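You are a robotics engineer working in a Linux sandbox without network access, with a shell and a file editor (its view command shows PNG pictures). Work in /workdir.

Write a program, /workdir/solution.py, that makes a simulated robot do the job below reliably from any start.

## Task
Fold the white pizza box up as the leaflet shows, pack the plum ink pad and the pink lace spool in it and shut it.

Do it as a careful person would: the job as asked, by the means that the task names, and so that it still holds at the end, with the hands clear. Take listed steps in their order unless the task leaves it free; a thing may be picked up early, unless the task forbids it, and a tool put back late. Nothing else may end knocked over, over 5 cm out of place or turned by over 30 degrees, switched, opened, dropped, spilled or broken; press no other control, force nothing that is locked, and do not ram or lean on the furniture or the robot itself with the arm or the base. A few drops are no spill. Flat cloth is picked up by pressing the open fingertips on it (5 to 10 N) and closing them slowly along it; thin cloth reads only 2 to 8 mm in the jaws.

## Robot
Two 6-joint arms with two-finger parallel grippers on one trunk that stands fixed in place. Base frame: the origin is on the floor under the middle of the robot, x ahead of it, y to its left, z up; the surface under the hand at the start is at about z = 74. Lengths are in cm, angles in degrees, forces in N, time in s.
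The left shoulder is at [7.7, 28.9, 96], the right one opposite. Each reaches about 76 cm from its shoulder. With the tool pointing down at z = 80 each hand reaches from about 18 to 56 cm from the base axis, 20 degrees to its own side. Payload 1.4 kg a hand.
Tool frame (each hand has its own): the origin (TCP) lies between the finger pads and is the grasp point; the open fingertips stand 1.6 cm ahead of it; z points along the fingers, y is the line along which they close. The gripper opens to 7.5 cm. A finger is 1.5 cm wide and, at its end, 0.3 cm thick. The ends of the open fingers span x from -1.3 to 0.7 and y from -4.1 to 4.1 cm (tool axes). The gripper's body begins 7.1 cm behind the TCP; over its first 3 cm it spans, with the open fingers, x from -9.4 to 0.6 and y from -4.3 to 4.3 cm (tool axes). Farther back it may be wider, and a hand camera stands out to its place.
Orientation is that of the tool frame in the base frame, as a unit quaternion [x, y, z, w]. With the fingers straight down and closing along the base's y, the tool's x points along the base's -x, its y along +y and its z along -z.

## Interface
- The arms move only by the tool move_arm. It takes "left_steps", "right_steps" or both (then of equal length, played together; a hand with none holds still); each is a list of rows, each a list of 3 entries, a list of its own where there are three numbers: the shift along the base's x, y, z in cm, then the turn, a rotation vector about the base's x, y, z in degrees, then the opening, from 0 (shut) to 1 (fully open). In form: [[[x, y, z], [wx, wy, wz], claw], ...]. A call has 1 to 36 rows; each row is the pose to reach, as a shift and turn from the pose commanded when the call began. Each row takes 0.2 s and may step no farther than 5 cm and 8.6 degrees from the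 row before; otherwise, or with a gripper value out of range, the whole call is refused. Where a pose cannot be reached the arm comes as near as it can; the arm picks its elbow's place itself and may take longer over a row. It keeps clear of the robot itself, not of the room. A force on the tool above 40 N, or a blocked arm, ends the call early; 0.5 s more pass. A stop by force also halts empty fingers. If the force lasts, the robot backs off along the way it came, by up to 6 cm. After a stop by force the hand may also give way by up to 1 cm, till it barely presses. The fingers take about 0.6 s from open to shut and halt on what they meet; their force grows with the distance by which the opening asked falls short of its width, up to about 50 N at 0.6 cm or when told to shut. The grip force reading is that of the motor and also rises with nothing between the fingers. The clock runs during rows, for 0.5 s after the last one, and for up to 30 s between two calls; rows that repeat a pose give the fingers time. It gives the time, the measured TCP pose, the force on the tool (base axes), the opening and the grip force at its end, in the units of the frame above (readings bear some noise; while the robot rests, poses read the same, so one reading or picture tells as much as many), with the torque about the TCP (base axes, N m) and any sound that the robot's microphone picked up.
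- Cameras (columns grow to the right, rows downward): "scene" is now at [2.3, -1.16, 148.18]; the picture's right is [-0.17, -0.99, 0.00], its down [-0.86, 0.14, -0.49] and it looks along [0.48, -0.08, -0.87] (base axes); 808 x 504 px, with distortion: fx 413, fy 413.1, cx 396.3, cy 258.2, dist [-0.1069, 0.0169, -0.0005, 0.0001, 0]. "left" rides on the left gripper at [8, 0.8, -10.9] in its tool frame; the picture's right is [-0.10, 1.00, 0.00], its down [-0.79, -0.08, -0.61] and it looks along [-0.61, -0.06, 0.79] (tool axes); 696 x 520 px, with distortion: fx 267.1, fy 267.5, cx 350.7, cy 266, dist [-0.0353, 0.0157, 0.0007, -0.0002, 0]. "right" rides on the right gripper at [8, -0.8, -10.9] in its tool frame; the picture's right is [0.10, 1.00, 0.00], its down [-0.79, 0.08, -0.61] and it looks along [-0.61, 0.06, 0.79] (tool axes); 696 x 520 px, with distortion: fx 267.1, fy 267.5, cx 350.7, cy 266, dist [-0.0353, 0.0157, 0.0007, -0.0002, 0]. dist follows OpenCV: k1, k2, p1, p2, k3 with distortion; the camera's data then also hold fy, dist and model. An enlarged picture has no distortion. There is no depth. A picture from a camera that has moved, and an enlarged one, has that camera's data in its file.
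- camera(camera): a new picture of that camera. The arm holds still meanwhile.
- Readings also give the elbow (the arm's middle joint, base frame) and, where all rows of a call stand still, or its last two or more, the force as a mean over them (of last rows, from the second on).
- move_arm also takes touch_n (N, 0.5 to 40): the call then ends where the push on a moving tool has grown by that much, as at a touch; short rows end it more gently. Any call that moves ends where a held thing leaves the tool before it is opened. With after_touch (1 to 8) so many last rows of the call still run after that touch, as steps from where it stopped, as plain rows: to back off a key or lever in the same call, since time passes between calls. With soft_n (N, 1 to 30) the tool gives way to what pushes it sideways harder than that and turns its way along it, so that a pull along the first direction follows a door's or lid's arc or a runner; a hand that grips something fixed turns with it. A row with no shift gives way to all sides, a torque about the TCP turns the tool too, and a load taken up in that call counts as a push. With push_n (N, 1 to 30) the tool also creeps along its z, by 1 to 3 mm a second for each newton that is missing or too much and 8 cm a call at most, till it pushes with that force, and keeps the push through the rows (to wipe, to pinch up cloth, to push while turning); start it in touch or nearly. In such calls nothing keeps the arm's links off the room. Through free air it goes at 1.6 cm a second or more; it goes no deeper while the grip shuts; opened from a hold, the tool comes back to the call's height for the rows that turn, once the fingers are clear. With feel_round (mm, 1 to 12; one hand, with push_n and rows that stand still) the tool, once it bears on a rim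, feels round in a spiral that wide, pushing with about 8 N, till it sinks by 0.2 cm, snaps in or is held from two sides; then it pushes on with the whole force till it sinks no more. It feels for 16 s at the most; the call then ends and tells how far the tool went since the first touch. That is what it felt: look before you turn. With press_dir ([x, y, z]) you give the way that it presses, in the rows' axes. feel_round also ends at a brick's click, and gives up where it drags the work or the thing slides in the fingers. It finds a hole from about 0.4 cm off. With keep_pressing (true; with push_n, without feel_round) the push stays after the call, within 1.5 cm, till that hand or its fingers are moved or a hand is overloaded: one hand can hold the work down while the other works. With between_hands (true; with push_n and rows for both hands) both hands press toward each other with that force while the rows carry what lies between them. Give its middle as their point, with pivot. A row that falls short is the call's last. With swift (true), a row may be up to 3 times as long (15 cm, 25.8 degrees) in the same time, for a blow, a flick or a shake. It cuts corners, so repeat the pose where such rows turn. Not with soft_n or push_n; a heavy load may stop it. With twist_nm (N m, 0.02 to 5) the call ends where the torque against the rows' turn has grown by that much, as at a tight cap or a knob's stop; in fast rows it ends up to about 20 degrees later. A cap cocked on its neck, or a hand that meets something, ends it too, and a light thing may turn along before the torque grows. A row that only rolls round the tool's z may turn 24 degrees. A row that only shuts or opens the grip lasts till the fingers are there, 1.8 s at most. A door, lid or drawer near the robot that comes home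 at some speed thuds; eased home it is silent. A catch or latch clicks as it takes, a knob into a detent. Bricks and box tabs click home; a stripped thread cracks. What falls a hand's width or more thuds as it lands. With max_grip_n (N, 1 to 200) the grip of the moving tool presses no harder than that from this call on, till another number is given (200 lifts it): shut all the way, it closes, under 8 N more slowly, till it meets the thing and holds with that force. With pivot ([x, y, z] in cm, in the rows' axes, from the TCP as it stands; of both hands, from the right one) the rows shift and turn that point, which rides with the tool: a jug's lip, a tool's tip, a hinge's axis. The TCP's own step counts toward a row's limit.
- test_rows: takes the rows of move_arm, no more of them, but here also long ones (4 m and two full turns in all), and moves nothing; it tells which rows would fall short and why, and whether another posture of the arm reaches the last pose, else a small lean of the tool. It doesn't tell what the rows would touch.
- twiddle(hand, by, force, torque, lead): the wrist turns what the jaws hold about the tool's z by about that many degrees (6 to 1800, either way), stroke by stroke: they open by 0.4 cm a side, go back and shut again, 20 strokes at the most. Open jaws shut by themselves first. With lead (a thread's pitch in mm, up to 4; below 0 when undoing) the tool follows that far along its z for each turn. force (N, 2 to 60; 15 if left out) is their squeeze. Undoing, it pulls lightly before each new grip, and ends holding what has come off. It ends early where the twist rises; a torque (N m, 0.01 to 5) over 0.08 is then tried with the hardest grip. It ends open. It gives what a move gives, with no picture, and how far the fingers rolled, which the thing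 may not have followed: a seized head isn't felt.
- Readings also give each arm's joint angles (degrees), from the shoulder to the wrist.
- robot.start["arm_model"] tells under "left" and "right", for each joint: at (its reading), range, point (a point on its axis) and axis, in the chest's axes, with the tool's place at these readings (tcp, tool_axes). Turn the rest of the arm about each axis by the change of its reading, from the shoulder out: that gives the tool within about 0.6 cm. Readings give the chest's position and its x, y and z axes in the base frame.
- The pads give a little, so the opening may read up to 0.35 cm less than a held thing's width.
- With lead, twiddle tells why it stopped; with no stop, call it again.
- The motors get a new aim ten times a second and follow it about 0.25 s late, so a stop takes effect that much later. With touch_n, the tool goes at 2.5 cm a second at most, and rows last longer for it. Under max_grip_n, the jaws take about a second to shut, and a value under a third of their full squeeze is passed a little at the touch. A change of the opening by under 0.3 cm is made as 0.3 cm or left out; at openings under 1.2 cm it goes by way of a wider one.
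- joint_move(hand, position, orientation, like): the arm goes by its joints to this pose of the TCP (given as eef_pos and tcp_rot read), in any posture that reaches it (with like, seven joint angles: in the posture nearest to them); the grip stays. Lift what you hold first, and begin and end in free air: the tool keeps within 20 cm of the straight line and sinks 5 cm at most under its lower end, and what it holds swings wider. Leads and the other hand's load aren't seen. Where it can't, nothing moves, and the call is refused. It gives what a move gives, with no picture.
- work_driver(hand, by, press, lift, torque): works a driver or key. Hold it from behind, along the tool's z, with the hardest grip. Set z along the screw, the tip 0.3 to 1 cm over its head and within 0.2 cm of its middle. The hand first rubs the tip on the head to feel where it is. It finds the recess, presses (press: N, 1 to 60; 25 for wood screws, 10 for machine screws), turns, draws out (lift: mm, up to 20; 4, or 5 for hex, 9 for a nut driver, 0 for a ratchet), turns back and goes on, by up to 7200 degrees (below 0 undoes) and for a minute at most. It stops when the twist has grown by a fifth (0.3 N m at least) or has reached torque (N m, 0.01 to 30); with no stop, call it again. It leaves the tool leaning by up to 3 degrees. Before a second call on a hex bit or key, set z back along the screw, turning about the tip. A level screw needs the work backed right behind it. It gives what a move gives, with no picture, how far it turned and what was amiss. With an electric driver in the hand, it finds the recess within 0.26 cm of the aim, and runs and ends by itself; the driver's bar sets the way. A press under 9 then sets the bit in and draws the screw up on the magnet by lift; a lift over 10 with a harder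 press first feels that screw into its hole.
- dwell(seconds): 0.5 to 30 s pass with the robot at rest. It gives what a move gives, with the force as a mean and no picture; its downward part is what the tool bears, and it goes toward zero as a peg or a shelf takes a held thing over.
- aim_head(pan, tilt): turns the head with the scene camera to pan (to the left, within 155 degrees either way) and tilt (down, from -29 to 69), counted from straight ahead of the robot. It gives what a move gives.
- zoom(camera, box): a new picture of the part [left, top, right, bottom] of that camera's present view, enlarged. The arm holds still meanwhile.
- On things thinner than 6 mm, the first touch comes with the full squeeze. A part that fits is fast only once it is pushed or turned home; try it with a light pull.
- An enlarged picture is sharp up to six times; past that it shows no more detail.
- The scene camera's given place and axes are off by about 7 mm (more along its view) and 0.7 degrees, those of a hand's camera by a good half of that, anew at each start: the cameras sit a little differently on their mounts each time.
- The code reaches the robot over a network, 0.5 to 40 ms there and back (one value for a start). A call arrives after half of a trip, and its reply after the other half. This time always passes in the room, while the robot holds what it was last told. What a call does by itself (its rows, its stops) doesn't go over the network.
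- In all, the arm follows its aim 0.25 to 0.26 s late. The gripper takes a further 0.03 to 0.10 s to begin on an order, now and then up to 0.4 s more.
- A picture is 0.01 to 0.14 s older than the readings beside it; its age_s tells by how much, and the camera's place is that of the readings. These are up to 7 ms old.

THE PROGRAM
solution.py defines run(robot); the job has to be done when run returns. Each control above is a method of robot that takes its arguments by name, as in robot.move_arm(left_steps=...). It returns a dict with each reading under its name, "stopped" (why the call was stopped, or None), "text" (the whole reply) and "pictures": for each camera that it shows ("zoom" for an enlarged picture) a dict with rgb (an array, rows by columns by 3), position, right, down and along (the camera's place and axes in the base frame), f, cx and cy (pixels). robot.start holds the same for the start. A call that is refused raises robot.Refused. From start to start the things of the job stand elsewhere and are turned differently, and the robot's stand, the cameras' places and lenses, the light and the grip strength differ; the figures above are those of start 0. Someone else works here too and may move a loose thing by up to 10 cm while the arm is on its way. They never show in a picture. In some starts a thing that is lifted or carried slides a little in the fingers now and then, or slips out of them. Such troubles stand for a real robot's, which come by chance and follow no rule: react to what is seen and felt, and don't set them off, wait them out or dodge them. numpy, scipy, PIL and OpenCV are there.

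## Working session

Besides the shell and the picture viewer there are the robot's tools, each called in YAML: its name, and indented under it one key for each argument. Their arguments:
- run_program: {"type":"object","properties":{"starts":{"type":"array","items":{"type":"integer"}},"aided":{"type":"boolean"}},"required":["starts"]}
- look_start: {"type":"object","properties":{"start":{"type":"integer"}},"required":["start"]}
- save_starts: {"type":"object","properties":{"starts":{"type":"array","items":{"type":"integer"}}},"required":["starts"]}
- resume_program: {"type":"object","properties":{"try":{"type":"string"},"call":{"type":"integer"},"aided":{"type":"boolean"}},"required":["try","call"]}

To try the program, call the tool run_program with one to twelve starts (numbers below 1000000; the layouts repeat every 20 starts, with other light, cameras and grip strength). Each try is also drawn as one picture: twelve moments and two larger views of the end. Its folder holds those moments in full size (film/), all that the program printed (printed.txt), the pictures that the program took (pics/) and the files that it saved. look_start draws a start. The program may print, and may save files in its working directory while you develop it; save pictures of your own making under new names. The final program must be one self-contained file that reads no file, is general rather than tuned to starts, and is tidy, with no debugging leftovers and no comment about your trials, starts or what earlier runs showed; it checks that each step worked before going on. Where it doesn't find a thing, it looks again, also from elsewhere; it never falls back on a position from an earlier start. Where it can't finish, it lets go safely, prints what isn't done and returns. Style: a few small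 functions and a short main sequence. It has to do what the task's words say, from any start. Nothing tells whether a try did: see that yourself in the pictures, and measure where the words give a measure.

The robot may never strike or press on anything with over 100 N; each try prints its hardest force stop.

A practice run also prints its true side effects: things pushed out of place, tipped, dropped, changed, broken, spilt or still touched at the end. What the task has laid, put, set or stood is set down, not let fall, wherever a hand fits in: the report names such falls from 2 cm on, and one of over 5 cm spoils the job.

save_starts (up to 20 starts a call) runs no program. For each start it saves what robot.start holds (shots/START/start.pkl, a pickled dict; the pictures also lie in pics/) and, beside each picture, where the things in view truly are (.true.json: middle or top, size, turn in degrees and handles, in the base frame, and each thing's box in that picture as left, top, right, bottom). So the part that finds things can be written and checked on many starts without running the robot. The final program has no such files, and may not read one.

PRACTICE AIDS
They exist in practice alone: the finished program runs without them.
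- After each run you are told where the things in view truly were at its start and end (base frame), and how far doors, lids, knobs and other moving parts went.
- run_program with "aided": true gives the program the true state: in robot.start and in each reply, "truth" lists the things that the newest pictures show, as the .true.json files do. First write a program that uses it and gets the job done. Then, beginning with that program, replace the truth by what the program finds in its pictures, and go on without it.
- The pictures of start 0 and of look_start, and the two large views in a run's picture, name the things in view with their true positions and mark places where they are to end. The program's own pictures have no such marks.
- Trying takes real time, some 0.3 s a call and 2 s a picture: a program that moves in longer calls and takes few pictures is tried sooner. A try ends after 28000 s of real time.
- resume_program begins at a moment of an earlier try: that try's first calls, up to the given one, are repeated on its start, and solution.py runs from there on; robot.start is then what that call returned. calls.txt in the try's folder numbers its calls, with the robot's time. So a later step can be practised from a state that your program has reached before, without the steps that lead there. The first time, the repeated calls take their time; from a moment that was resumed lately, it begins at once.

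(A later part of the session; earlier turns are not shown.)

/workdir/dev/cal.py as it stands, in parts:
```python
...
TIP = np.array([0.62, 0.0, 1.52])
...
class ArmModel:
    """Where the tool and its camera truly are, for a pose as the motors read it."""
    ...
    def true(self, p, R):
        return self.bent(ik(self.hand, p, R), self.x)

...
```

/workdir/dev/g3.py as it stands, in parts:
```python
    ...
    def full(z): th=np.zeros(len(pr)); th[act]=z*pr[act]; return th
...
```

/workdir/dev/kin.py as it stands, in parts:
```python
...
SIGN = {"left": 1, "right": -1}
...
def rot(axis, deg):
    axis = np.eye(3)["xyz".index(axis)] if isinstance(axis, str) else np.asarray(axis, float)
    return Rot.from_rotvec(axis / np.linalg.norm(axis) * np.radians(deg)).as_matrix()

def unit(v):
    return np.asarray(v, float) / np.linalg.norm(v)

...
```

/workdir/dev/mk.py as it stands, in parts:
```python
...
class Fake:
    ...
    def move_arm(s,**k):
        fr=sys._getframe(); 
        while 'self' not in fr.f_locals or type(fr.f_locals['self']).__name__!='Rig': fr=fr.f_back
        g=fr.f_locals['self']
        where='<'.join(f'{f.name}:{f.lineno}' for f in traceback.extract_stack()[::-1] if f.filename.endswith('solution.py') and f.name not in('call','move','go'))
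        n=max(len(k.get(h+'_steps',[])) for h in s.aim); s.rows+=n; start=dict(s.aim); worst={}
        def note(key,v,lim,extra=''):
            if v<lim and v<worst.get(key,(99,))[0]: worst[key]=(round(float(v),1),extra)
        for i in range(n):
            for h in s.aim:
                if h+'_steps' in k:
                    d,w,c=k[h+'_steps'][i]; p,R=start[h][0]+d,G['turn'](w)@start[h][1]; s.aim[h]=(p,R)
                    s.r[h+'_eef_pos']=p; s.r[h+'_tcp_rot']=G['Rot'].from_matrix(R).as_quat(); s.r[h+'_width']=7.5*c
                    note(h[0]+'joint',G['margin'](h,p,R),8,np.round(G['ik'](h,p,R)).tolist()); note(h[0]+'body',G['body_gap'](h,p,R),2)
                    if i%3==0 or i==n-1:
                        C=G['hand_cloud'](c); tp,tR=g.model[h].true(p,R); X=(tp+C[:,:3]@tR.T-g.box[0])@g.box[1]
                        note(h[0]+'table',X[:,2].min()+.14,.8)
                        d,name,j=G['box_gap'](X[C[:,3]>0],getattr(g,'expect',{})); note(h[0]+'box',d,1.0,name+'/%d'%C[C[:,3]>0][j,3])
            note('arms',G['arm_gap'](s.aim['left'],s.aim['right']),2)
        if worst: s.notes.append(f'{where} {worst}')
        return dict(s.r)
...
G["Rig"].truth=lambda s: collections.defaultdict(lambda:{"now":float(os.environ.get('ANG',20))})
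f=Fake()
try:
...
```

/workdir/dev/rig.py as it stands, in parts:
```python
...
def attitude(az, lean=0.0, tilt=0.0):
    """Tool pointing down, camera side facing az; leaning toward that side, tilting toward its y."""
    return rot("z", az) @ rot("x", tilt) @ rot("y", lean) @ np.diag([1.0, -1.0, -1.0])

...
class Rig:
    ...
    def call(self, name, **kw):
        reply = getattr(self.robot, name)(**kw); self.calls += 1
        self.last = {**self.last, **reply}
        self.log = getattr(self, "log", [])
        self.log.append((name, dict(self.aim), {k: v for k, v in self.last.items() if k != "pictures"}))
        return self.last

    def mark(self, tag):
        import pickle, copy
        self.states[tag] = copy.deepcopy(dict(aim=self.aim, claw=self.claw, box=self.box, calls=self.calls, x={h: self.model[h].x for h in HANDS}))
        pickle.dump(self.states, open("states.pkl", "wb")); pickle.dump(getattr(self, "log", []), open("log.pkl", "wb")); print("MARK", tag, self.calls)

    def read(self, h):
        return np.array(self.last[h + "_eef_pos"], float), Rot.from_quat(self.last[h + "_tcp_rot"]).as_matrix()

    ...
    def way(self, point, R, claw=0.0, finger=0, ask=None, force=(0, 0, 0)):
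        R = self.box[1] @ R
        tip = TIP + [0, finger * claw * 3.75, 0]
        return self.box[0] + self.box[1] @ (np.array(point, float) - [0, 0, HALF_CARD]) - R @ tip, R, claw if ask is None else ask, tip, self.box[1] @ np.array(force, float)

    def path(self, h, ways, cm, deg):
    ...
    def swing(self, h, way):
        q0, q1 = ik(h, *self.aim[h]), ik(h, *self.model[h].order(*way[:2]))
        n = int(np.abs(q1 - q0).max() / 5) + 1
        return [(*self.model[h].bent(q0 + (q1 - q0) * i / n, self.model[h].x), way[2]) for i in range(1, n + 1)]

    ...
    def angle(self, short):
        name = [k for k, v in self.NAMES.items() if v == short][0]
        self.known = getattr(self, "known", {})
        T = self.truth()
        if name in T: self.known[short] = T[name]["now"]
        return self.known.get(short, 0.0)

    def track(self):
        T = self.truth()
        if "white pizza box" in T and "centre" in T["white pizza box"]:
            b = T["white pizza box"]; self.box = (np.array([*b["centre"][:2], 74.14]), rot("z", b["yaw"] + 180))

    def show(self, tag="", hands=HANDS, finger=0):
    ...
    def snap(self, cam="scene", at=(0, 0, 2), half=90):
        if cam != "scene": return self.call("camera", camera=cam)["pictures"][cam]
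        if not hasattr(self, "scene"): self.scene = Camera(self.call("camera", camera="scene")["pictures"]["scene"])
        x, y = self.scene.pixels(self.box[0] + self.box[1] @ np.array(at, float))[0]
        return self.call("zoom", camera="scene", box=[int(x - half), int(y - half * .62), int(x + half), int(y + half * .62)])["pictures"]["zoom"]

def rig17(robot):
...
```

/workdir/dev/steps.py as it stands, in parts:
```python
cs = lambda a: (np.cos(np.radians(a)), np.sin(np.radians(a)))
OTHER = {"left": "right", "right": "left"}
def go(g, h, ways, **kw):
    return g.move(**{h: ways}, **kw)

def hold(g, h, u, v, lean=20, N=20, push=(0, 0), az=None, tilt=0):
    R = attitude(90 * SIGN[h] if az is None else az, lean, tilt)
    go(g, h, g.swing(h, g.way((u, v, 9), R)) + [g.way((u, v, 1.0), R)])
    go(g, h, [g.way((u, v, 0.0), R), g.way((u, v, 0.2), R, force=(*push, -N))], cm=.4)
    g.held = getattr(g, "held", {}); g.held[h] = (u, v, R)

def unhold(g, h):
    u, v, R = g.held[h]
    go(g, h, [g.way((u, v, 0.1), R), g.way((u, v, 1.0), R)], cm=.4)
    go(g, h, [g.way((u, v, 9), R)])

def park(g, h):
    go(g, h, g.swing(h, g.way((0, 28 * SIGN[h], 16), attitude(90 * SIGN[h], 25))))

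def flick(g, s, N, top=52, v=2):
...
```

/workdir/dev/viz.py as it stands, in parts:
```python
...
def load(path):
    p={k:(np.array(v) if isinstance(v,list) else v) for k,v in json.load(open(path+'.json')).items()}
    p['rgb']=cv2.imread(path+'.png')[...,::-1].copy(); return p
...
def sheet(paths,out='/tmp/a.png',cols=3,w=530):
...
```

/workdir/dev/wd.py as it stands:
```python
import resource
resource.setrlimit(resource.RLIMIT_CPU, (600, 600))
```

```bash
cd /workdir; cat >> dev/steps.py <<'EOF'

def push_side(g, s, a0, top, seconds=4, v=2):
    R = attitude(90, 32, 0)
    def W(a, out=0, down=0, N=0):
        c, n = cs(a)
        opening = np.interp(a, (30, 100), (0, 7.5))
        k = np.clip((a - 80) / 30, 0, 1)
        edge = np.array([4.8 * c + .14 * n + .25 + .3, 4.8 * n - .85])
        face = np.array([3.8 * c + .14 * n + .25, .14 + 3.8 * n - .14 * c])
        x, w = edge + k * (face - edge)
        f = np.array([-1, 0]) if a < 90 else np.array([-n, c])
        return g.way((s * (8.65 + x + out), v, w - down), R, opening / 7.5, -s, force=(s * N * f[0], 0, N * f[1]))
    go(g, "left", [W(a0, 1.0, -2.5), W(a0, 1.0), W(a0, 0, N=2)], cm=1.2)
    arc = [a for a in np.arange(a0 + 10, top, 10)] + [top]
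    force = lambda a: np.interp(a, (a0, a0 + 15, 45, 70), (2, 8, 7, 4.5)) if a0 < 30 else 4.5
    go(g, "left", [W(a, N=force(a)) for a in arc], cm=1.0); g.show(f"over {top}", ["left"], -s)
    g.call("dwell", seconds=seconds); g.show("dwelt", [])
    go(g, "left", [W(a) for a in np.arange(top - 12, .7 * (top - 16) - 10, -12)] + [W(.7 * (top - 16) - 10, .8), W(.7 * (top - 16) - 10, .8, -3)], cm=1.5); g.show("rest", [])
EOF
cat > dev/e21.py <<'EOF'
def run(robot):
    g = rig17(robot); g.expect = {"far": 90}
    for top in (135, 150, 165):
        g.track(); push_side(g, 1, g.angle("far"), top); g.mark(f"far{top}")
        if g.angle("far") < 30: break
EOF
ANG=15 timeout 120 python3 dev/mk.py e21.py 028_start17 x
```

```text
resume call 21
dry ok, rows 39
push_side:454<run:466 {'ltable': (0.6, ''), 'lbox': (0.0, 'far/1')}
push_side:457<run:466 {'ltable': (0.8, ''), 'lbox': (0.4, 'far/1')}
```

resume_program:
  try: "028_start17"
  call: 21
  aided: true

```text
start 17: the program ran to its end; ended at 81 s after 12 calls; force stops 0; side effects: kit box is still touched; picture: runs/029_start17/film.png
truly, at the start (base frame, cm): white pizza box middle [36.2, 5.1, 74.1], turned 178.0 degrees; plum ink pad middle [47.3, 34.3, 74.8], turned -69.0 degrees; white pizza box inside top [36.2, 4.9, 74.3], turned 178.0 degrees; pink lace spool middle [47.8, -30.7, 74.9], turned -83.0 degrees; white pizza box wall top middle [36.7, 18.2, 74.1], turned to -0.0 degrees (shut 90.0, open 0.0); white pizza box front wall middle [36.6, 15.4, 74.1], turned to -0.0 degrees (shut 90.0, open 0.0); white pizza box inner wall middle [36.8, 20.9, 74.1], turned to 0.0 degrees (shut 90.0, open 0.0); white pizza box lid middle [35.5, -15.0, 74.1], turned to 0.0 degrees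 (shut 90.0, open 0.0); white pizza box back wall middle [35.8, -5.2, 74.1], turned to -0.0 degrees (shut 90.0, open 0.0); white pizza box right lid wing middle [25.4, -14.9, 74.1], turned to 0.0 degrees (shut 90.0, open 0.0); white pizza box right back ear middle [24.8, -4.8, 74.1], turned to 0.0 degrees (shut 90.0, open 0.0); white pizza box right front ear middle [25.5, 16.0, 74.1], turned to -0.0 degrees (shut 90.0, open 0.0); white pizza box left front ear middle [47.6, 15.2, 74.1], turned to -0.0 degrees (shut 90.0, open 0.0); white pizza box lid flap middle [35.1, -24.3, 74.1], turned to 0.0 degrees (shut 90.0, open 0.0); white pizza box left lid wing middle [45.5, -15.7, 74.1], turned to 0.0 degrees (shut 90.0, open 0.0); white pizza box left back ear middle [46.9, -5.6, 74.1], turned to 0.0 degrees (shut 90.0, open 0.0)
truly, at the end (base frame, cm): white pizza box middle [36.2, 5.2, 74.1], turned 179.0 degrees; plum ink pad middle [47.3, 34.3, 74.8], turned -69.0 degrees; white pizza box inside top [36.2, 5.0, 74.3], turned 179.0 degrees; pink lace spool middle [47.8, -30.7, 74.9], turned -83.0 degrees; white pizza box right side middle [25.1, 5.5, 74.2], turned to 0.0 degrees (shut 90.0, open 0.0); white pizza box left side middle [45.3, 4.9, 76.5], turned to 79.3 degrees (shut 90.0, open 0.0); white pizza box back wall middle [35.9, -5.2, 74.1], turned to 0.0 degrees (shut 90.0, open 0.0); white pizza box left front ear middle [46.4, 15.3, 76.4], turned to -16.5 degrees (shut 90.0, open 0.0); white pizza box right back ear middle [24.9, -4.8, 74.2], turned to 0.0 degrees (shut 90.0, open 0.0); white pizza box front wall middle [36.5, 15.5, 74.2], turned to -0.0 degrees (shut 90.0, open 0.0); white pizza box right front ear middle [25.4, 15.9, 74.2], turned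 to -0.0 degrees (shut 90.0, open 0.0); white pizza box left back ear middle [45.8, -5.2, 76.4], turned to -16.5 degrees (shut 90.0, open 0.0); white pizza box wall top middle [36.5, 18.2, 74.2], turned to -0.0 degrees (shut 90.0, open 0.0); white pizza box inner wall middle [36.6, 20.9, 74.2], turned to -0.0 degrees (shut 90.0, open 0.0); white pizza box lid middle [35.7, -15.0, 74.2], turned to -0.0 degrees (shut 90.0, open 0.0); white pizza box right lid wing middle [25.6, -15.0, 74.2], turned to 0.0 degrees (shut 90.0, open 0.0)
truly, parts that move: white pizza box wall top turns from 90 (shut) to 0 (open) degrees: -0 at the start, -0 to -0 on the way, -0 at the end; white pizza box front wall turns from 90 (shut) to 0 (open) degrees: -0 at the start, -0 to -0 on the way, -0 at the end; white pizza box inner wall turns from 90 (shut) to 0 (open) degrees: 0 at the start, 0 to 0 on the way, -0 at the end; white pizza box lid turns from 90 (shut) to 0 (open) degrees: 0 at the start, 0 to 0 on the way, -0 at the end; white pizza box back wall turns from 90 (shut) to 0 (open) degrees: -0 at the start, -0 to -0 on the way, 0 at the end; white pizza box right lid wing turns from 90 (shut) to 0 (open) degrees: 0 at the start, 0 to 0 on the way, 0 at the end; white pizza box right back ear turns from 90 (shut) to 0 (open) degrees: 0 at the start, 0 to 0 on the way, 0 at the end; white pizza box right front ear turns from 90 (shut) to 0 (open) degrees: -0 at the start, -0 to -0 on the way, -0 at the end
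over 135#23 L[5.79 2.1 2.8 ] e[2.1 -0.7 0.9] F[3 2 6] w7.5 g0 box[0. 0. -0.] -2 t0 far=138 fFe=-5 fBe=-5
dwelt#24 box[0. 0. -0.] -2 t0 far=138 fFe=-8 fBe=-8
rest#25 box[0. 0. -0.] -2 t0 far=80 fFe=-1 fBe=-1
MARK far135 25
over 150#27 L[5.19 2.33 2.51] e[1.6 -0.5 1.3] F[5 3 17] w7.4 g0 box[0. 0. -0.] -2 t0 far=146 fFe=-22 fBe=-22
dwelt#28 box[0. 0. -0.] -2 t0 far=149 fFe=-37 fBe=-37
rest#29 box[0. 0. -0.] -2 t0 far=87 fFe=-16 fBe=-16
MARK far150 29
over 165#31 L[3.79 2.86 0.82] e[-0.1 -0.1 0.2] F[3 -2 -2] w7.5 g0 box[0. 0. -0.] -2 t0 far=87 fFe=-16 fBe=-16
dwelt#32 box[0. 0. -0.] -2 t0 far=87 fFe=-16 fBe=-16
rest#33 box[0. 0. -0.] -1 t0 far=79 fFe=-16 fBe=-16
MARK far165 33
```

```bash
cd /workdir
cat >> dev/steps.py <<'EOF'

def stick(R, direction, depth):
    """How far the shut fingers stand out from their lowest corner, toward direction, at that height above it."""
    z = np.linspace(1.52, -4, 56)
    edge = lambda x, y: np.c_[x, y, z] - TIP
    half = np.interp(z, (-4.5, 1.5), (2.5, .25))
    P = np.vstack([edge(x, y) for x in (np.full(56, .55), np.interp(z, (-5, -3.5, 1.5), (-9.4, -6.5, -1.1))) for y in (half, -half)]) @ R.T
    return (P[P[:, 2] <= depth] @ direction).max()

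def push_ear(g, h, s, t, a0, top, seconds=6, side=85):
    R = attitude(90 * SIGN[h], 25)
    M = rot(-s * np.array([0, 1, 0]), side)
    def W(a, out=0, up=0):
        c, n = cs(a)
        along, normal = np.array([0, t * c, n]), np.array([0, t * n, -c])
        edge = np.array([s * 8.65, t * 7.58, .14]) + M @ (np.array([s * 4.6, 0, 0]) + 3.7 * along + .14 * normal)
        normal = unit((M @ normal) * [1, 1, 0])
        return g.way(edge + normal * (stick(R, -normal, 1.0) + out) + [0, 0, up - 1.0], R, 0, force=-normal * (0 if out else 1))
    go(g, h, g.swing(h, W(a0, 1, 4)) + [W(a0, 1)])
    go(g, h, [W(a) for a in np.linspace(a0, top, 14)], cm=1.2); g.show(f"ear {top}", [h])
    g.call("dwell", seconds=seconds)
    rest = .66 * (top - 12) - 10
    go(g, h, [W(a, .01) for a in np.linspace(top, rest, 6)] + [W(rest, .5, 4)], cm=1.5); g.show("rest", [])
EOF
cat > dev/e22.py <<'EOF'
def run(robot):
    g = rig17(robot); g.expect = {"far": 80}
    g.held = {"right": (-4.5, -1.5, attitude(-90, 20, 10))}
    go(g, "left", [g.way((8, 8, 10), attitude(90, 30))]); unhold(g, "right"); park(g, "left"); g.track()
    hold(g, "right", 3.5, -1.5, N=24, push=(-3, 0), tilt=-10); g.show("held", ["right"]); g.mark("held")
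    for N in (13, 15):
        g.track(); flick(g, -1, N)
        if g.angle("near") > 6: break
    else: return
    g.track(); push_side(g, -1, g.angle("near"), 140, 10); g.expect["near"] = 84
    go(g, "left", [g.way((-8, 8, 10), attitude(90, 30))]); unhold(g, "right"); park(g, "left"); park(g, "right"); g.snap(half=130); g.mark("sides"); g.track()
    for h, t, tag in (("left", 1, "F"), ("right", -1, "B")):
        hold(g, OTHER[h], 0, -5.5 * t, N=12); g.track()
        for s, name in ((1, "f"), (-1, "n")):
            push_ear(g, h, s, t, g.angle(name + tag + "e") - 5, 142, side=g.angle("far" if s > 0 else "near"))
        park(g, h); unhold(g, OTHER[h]); park(g, OTHER[h]); g.mark("ears" + tag); g.track()
    g.snap(half=130); g.snap("left"); g.snap("right")
EOF
ANG=15 timeout 120 python3 dev/mk.py e22.py 029_start17 far135 | grep -v "^[a-z_:0-9<]* {'.table': ([-0-9.]*, '')}$"
```

```text
resume call 25
dry ok, rows 139
hold:402<run:490 {'rbox': (0.8, 'far/1'), 'rtable': (-1.5, '')}
flick:420<run:492 {'arms': (1.3, '')}
flick:421<run:492 {'arms': (1.1, '')}
flick:420<run:492 {'arms': (0.8, '')}
flick:421<run:492 {'arms': (0.8, '')}
```

```bash
cd /workdir; python3 - <<'EOF'
s=open('dev/mk.py').read()
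s=s.replace('f=Fake()','G["Rig"].angle=lambda s,n: getattr(s,"expect",{}).get(n,float(os.environ.get("ANG",15)))\nf=Fake()')
s=s.replace("note(h[0]+'table',X[:,2].min()+.14,.8)","note(h[0]+'table',X[C[:,3]>0,2].min()+.14,.8)")
open('dev/mk.py','w').write(s)
EOF
timeout 120 python3 dev/mk.py e22.py 029_start17 far135
```

```text
resume call 25
dry ok, rows 442
hold:402<run:490 {'rbox': (0.8, 'far/1')}
flick:420<run:492 {'arms': (1.3, '')}
flick:421<run:492 {'arms': (1.1, '')}
push_side:454<run:495 {'lbody': (-0.7, '')}
push_side:457<run:495 {'lbody': (1.6, '')}
push_side:459<run:495 {'lbody': (0.8, '')}
unhold:407<run:496 {'rbox': (0.9, 'far/1')}
push_ear:479<run:500 {'arms': (-0.3, '')}
push_ear:482<run:500 {'arms': (-0.1, '')}
push_ear:479<run:500 {'arms': (1.9, '')}
push_ear:482<run:500 {'arms': (1.7, '')}
```

```bash
cd /workdir; python3 - <<'EOF'
s=open('dev/e22.py').read()
s=s.replace('''    go(g, "left", [g.way((8, 8, 10), attitude(90, 30))]); unhold(g, "right"); park(g, "left"); g.track()
''','''    go(g, "left", [g.way((8, 8, 10), attitude(90, 30))]); unhold(g, "right"); park(g, "left"); g.track()
    hold(g, "right", 0, -4, N=6); R = g.held["right"][2]; g.show("light", ["right"])
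    go(g, "right", [g.way((3.5, -4, .2), R, force=(1.8, 0, -6))], cm=.6); g.show("dragged", ["right"]); g.held["right"] = (3.5, -4, R); unhold(g, "right"); g.show("off", [])
    g.box = (g.box[0] + [3.5, 0, 0], g.box[1]); g.track()
''').replace("hold(g, OTHER[h], 0, -5.5 * t, N=12)","hold(g, OTHER[h], 0, -11 * t, N=12)")
open('dev/e22.py','w').write(s)
EOF
timeout 120 python3 dev/mk.py e22.py 029_start17 far135
```

```text
resume call 25
dry ok, rows 463
hold:402<run:493 {'rbox': (0.8, 'far/1')}
flick:420<run:495 {'arms': (0.8, '')}
flick:421<run:495 {'arms': (0.7, '')}
unhold:407<run:499 {'rbox': (0.9, 'far/1')}
```

resume_program:
  try: "029_start17"
  call: 25
  aided: true

```text
start 17: the program ran to its end; ended at 221 s after 63 calls; force stops 0; side effects: none; picture: runs/030_start17/film.png
truly, at the start (base frame, cm): white pizza box middle [36.2, 5.1, 74.1], turned 178.0 degrees; plum ink pad middle [47.3, 34.3, 74.8], turned -69.0 degrees; white pizza box inside top [36.2, 4.9, 74.3], turned 178.0 degrees; pink lace spool middle [47.8, -30.7, 74.9], turned -83.0 degrees; white pizza box wall top middle [36.7, 18.2, 74.1], turned to -0.0 degrees (shut 90.0, open 0.0); white pizza box front wall middle [36.6, 15.4, 74.1], turned to -0.0 degrees (shut 90.0, open 0.0); white pizza box inner wall middle [36.8, 20.9, 74.1], turned to 0.0 degrees (shut 90.0, open 0.0); white pizza box lid middle [35.5, -15.0, 74.1], turned to 0.0 degrees (shut 90.0, open 0.0); white pizza box back wall middle [35.8, -5.2, 74.1], turned to -0.0 degrees (shut 90.0, open 0.0); white pizza box right lid wing middle [25.4, -14.9, 74.1], turned to 0.0 degrees (shut 90.0, open 0.0); white pizza box right back ear middle [24.8, -4.8, 74.1], turned to 0.0 degrees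 (shut 90.0, open 0.0); white pizza box right front ear middle [25.5, 16.0, 74.1], turned to -0.0 degrees (shut 90.0, open 0.0); white pizza box left front ear middle [47.6, 15.2, 74.1], turned to -0.0 degrees (shut 90.0, open 0.0); white pizza box lid flap middle [35.1, -24.3, 74.1], turned to 0.0 degrees (shut 90.0, open 0.0); white pizza box left lid wing middle [45.5, -15.7, 74.1], turned to 0.0 degrees (shut 90.0, open 0.0); white pizza box left back ear middle [46.9, -5.6, 74.1], turned to 0.0 degrees (shut 90.0, open 0.0)
truly, at the end (base frame, cm): white pizza box middle [37.9, 5.2, 74.2], turned 178.0 degrees; plum ink pad middle [47.3, 34.3, 74.8], turned -69.0 degrees; white pizza box inside top [37.9, 5.0, 74.3], turned 178.0 degrees; pink lace spool middle [47.8, -30.7, 74.9], turned -83.0 degrees; white pizza box lid flap middle [36.8, -24.3, 74.2], turned to 0.0 degrees (shut 90.0, open 0.0); white pizza box lid middle [37.2, -15.0, 74.1], turned to 0.0 degrees (shut 90.0, open 0.0); white pizza box inner wall middle [38.4, 20.9, 74.3], turned to 1.3 degrees (shut 90.0, open 0.0); white pizza box left lid wing middle [47.2, -15.6, 74.2], turned to 0.0 degrees (shut 90.0, open 0.0); white pizza box right lid wing middle [27.1, -14.9, 74.2], turned to 0.0 degrees (shut 90.0, open 0.0); white pizza box wall top middle [38.3, 18.2, 74.2], turned to 1.1 degrees (shut 90.0, open 0.0); white pizza box front wall middle [38.2, 15.5, 74.2], turned to -0.0 degrees (shut 90.0, open 0.0); white pizza box back wall middle [37.5, -5.2, 74.2], turned to -0.0 degrees (shut 90.0, open 0.0); white pizza box left front ear middle [47.6, 15.3, 76.4], turned to 0.8 degrees (shut 90.0, open 0.0); white pizza box left back ear middle [44.5, -3.0, 77.3], turned to 81.8 degrees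 (shut 90.0, open 0.0); white pizza box right front ear middle [27.5, 16.0, 75.4], turned to 1.1 degrees (shut 90.0, open 0.0); white pizza box right back ear middle [26.8, -4.7, 75.4], turned to 0.5 degrees (shut 90.0, open 0.0)
truly, parts that move: white pizza box wall top turns from 90 (shut) to 0 (open) degrees: -0 at the start, -0 to 1.1 on the way, 1.1 at the end; white pizza box front wall turns from 90 (shut) to 0 (open) degrees: -0 at the start, -0 to 0.5 on the way, -0 at the end; white pizza box inner wall turns from 90 (shut) to 0 (open) degrees: 0 at the start, 0 to 1.3 on the way, 1.3 at the end; white pizza box lid turns from 90 (shut) to 0 (open) degrees: 0 at the start, -0.2 to 0.1 on the way, 0 at the end; white pizza box back wall turns from 90 (shut) to 0 (open) degrees: -0 at the start, -0.7 to -0 on the way, -0 at the end; white pizza box right lid wing turns from 90 (shut) to 0 (open) degrees: 0 at the start, 0 to 0 on the way, 0 at the end; white pizza box right back ear turns from 90 (shut) to 0 (open) degrees: 0 at the start, 0 to 0.5 on the way, 0.5 at the end; white pizza box right front ear turns from 90 (shut) to 0 (open) degrees: -0 at the start, -0 to 1.1 on the way, 1.1 at the end
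light#31 R[0.04 -4.2 0.22] e[0.6 0.7 0.8] F[0 2 14] w0.0 g44 box[0. 0. -0.] -2 t0 far=80 fFe=-1 fBe=-1
dragged#32 R[1.61 -4.33 0.23] e[-2.3 0.2 0.7] F[-5 0 16] w0.0 g44 box[1.1 -0.1 -0. ] -2 t0 far=79 fFe=-1 fBe=-1
off#34 box[1.7 -0. -0. ] -2 t0 far=79 fFe=-1 fBe=-1
held#36 R[2.71 -2.09 -0.84] e[1.5 2.3 2.5] F[7 3 37] w0.0 g44 box[0. 0. -0.] -2 t0 far=79 fFe=-1 fBe=-1
MARK held 36
pre#39 L[-12.47 2.27 -0. ] e[-6.2 1.9 -3.8] F[-18 6 19] w6.1 g8 box[0. 0. -0.] -2 t0 far=79 fFe=-1 fBe=-1
N=13 lifted#40 L[-7.97 2.78 3.8 ] e[-0.2 -0. -0.1] F[0 0 0] w6.0 g0 box[0. 0. -0.] -2 t0 far=79 near=5 fFe=-1 fBe=-1
rest#41 box[0. 0. -0.] -2 t0 far=79 near=5 fFe=-1 fBe=-1
pre#44 L[-12.29 2.38 0. ] e[-7. 2.1 -4.6] F[-21 7 15] w6.2 g8 box[0. 0. -0.] -2 t0 far=79 near=4 fFe=-1 fBe=-1
N=15 lifted#45 L[-10.53 2.84 3.35] e[-3. -0.3 -1.1] F[-7 -1 1] w6.1 g2 box[0. 0. -0.] -2 t0 far=79 near=61 fFe=-1 fBe=-1
rest#46 box[0. 0. -0.] -2 t0 far=79 near=30 fFe=-1 fBe=-1
STOPPED None ["left hand out of reach, approached as far as the arm can: row 4 (row 4: the arm would meet the robot's body; short by 0.6 cm and 0.0 degrees)"]
over 140#48 L[-5.22 2.49 2.76] e[0.1 -0.1 0.1] F[-1 0 2] w7.5 g0 box[0. 0. -0.] -2 t0 far=79 near=30 fFe=-1 fBe=-1
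dwelt#49 box[0. 0. -0.] -2 t0 far=79 near=30 fFe=-1 fBe=-1
rest#50 box[0. 0. -0.] -2 t0 far=79 near=30 fFe=-1 fBe=-1
MARK sides 57
ear 142#61 L[6.83 5.24 4.44] e[-0. 0.1 0.2] F[-5 2 2] w0.0 g44 box[0. 0. -0.] -2 t0 far=80 near=30 fFe=1 fBe=-1 top=1 inner=1
rest#63 box[0. 0. -0.] -2 t0 far=80 near=30 fFe=1 fBe=-1 top=1 inner=1
ear 142#65 L[-11.05 5.75 3.55] e[-0.2 0. 0. ] F[-2 1 1] w0.0 g45 box[0. 0. -0.] -2 t0 far=80 near=30 nFe=1 fBe=-1 top=1 inner=1
rest#67 box[0. 0. -0.] -2 t0 far=80 near=30 nFe=1 fBe=-1 top=1 inner=1
MARK earsF 71
ear 142#75 R[6.59 -5.27 4.28] e[-0.2 -0.2 -0. ] F[-6 -6 1] w0.0 g44 box[0. 0. 0.1] -2 t0 far=71 near=30 fFe=1 nFe=1 fBe=140 front=0 top=1 inner=1 back=-1
rest#77 box[0. 0. 0.1] -2 t0 far=71 near=30 fFe=1 nFe=1 fBe=82 top=1 inner=1
ear 142#79 R[-10.92 -5.73 3.55] e[-0.1 -0.1 -0. ] F[-2 -3 1] w0.0 g44 box[0. 0. 0.1] -2 t0 far=71 near=30 fFe=1 nFe=1 fBe=82 nBe=0 top=1 inner=1
rest#81 box[0. 0. 0.1] -2 t0 far=71 near=30 fFe=1 nFe=1 fBe=82 nBe=0 top=1 inner=1
MARK earsB 85
```

```bash
cd /workdir
cat > /tmp/w.py <<'EOF'
import sys
exec(''.join(open('/workdir/dev/'+f).read()+'\n' for f in ['kin.py','boxm.py','cal.py','rig.py']))
import pickle
log=pickle.load(open('/workdir/runs/030_start17/log.pkl','rb'))
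st=pickle.load(open('/workdir/runs/030_start17/states.pkl','rb'))['sides']
m=ArmModel('left'); m.x=st['x']['left']
for k,(name,aim,r) in enumerate(log):
    if not 58<=k+26<=64 or 'left_eef_pos' not in r: continue
    T={x['name']:x for x in (r['truth']['things'] if isinstance(r['truth'],dict) else r['truth'])}
    b=T['white pizza box']; Rb=rot('z',b['yaw']+180)
    p,R=m.true(np.array(r['left_eef_pos']),Rot.from_quat(r['left_tcp_rot']).as_matrix())
    print(k+26,name,r['t'],Rb.T@(p+R@TIP-[*b['centre'][:2],74]),r['left_width'],T.get('white pizza box left front ear',{}).get('centre'))
EOF
python3 /tmp/w.py; ls runs/030_start17/film runs/030_start17/pics
```

```text
58 move_arm 134.5 [-0.09 27.89 16.22] 0.0 None
59 move_arm 136.8 [-0.09 27.89 16.22] 0.0 None
60 move_arm 140.2 [11.55 11.23  3.8 ] 0.0 [47.4, 15.3, 76.5]
61 move_arm 143.7 [6.83 5.24 4.44] 0.0 [47.3, 15.3, 76.5]
62 dwell 150.2 [6.84 5.22 4.44] 0.0 [47.3, 15.3, 76.5]
63 move_arm 152.6 [ 6.44 10.71  8.06] 0.0 [47.3, 15.3, 76.5]
64 move_arm 155.7 [-14.51  10.89   1.06] 0.0 None
runs/030_start17/film:
00_42s.png
01_57s.png
02_68s.png
03_81s.png
04_93s.png
05_107s.png
06_125s.png
07_131s.png
08_150s.png
09_168s.png
10_195s.png
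11_221s.png

runs/030_start17/pics:
077_scene.json
077_scene.png
078_zoom.json
078_zoom.png
114_zoom.json
114_zoom.png
115_left.json
115_left.png
116_right.json
116_right.png
```

```bash
cd /workdir; python3 - <<'EOF'
import json,glob,numpy as np
for s in range(20):
    T={}
    for f in glob.glob(f'shots/{s}/pics/*.true.json'):
        t=json.load(open(f)); t=t['things'] if isinstance(t,dict) else t
        for x in t: T[x['name']]=x
    b=T['white pizza box']; o=f"{s:2d} box {b['centre'][:2]} {(b['yaw']+360)%360-180:.0f}"
    for k,x in T.items():
        if 'pizza' in k: continue
        o+=f" | {k.split()[-1]} {[round(c) for c in x['centre'][:2]]}"+(f" {x['yaw']:.0f}" if 'leaflet' in k else '')
        if s==0 and 'ink' not in k and 'spool' not in k: print(x)
    print(o)
EOF
```

```text
 0 box [41.7, 3.4] 4 | pad [51, 29] | spool [51, -40]
 1 box [31.8, -0.9] 22 | pad [32, 28] | spool [35, -39]
 2 box [30.9, -10.5] -25 | pad [36, 18] | spool [32, -50]
 3 box [33.2, -2.0] 7 | pad [33, 26] | spool [30, -41]
 4 box [42.4, -6.3] 0 | pad [50, 22] | spool [53, -41] | t-shirt [66, 46]
 5 box [45.8, 4.9] 16 | pad [50, 38] | spool [46, -35]
 6 box [51.2, 12.3] 11 | pad [57, 42] | spool [51, -31]
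 7 box [38.0, 9.7] 11 | pad [41, 36] | spool [38, -29]
 8 box [46.8, 3.1] -20 | pad [40, 27] | spool [42, -35]
 9 box [36.6, -6.5] -4 | pad [41, 21] | spool [47, -43]
10 box [28.1, 0.2] 3 | pad [36, 26] | spool [32, -38]
11 box [42.2, 14.0] -10 | pad [41, 41] | spool [40, -30]
12 box [43.2, 2.0] 8 | pad [53, 28] | spool [52, -36]
13 box [42.5, -7.5] 17 | pad [47, 21] | spool [49, -50]
14 box [27.3, 3.4] 18 | pad [32, 35] | spool [36, -36]
15 box [26.8, 3.4] 19 | pad [33, 38] | spool [38, -35]
16 box [27.5, 3.5] -11 | pad [36, 31] | spool [36, -39] | leaflet [59, -10] -96 | t-shirt [52, 51]
17 box [36.2, 5.1] -2 | pad [47, 34] | spool [48, -31]
18 box [35.9, 5.8] -23 | pad [41, 32] | spool [37, -38]
19 box [35.8, -14.7] -16 | pad [45, 19] | spool [45, -49]
```

```bash
cd /workdir; python3 - <<'EOF'
import sys; sys.path.insert(0,'dev')
from viz import *
import glob
sheet([glob.glob(f'shots/{s}/pics/*scene.png')[0] for s in range(20)],cols=4,w=400)
EOF
```

```text
(no output)
```

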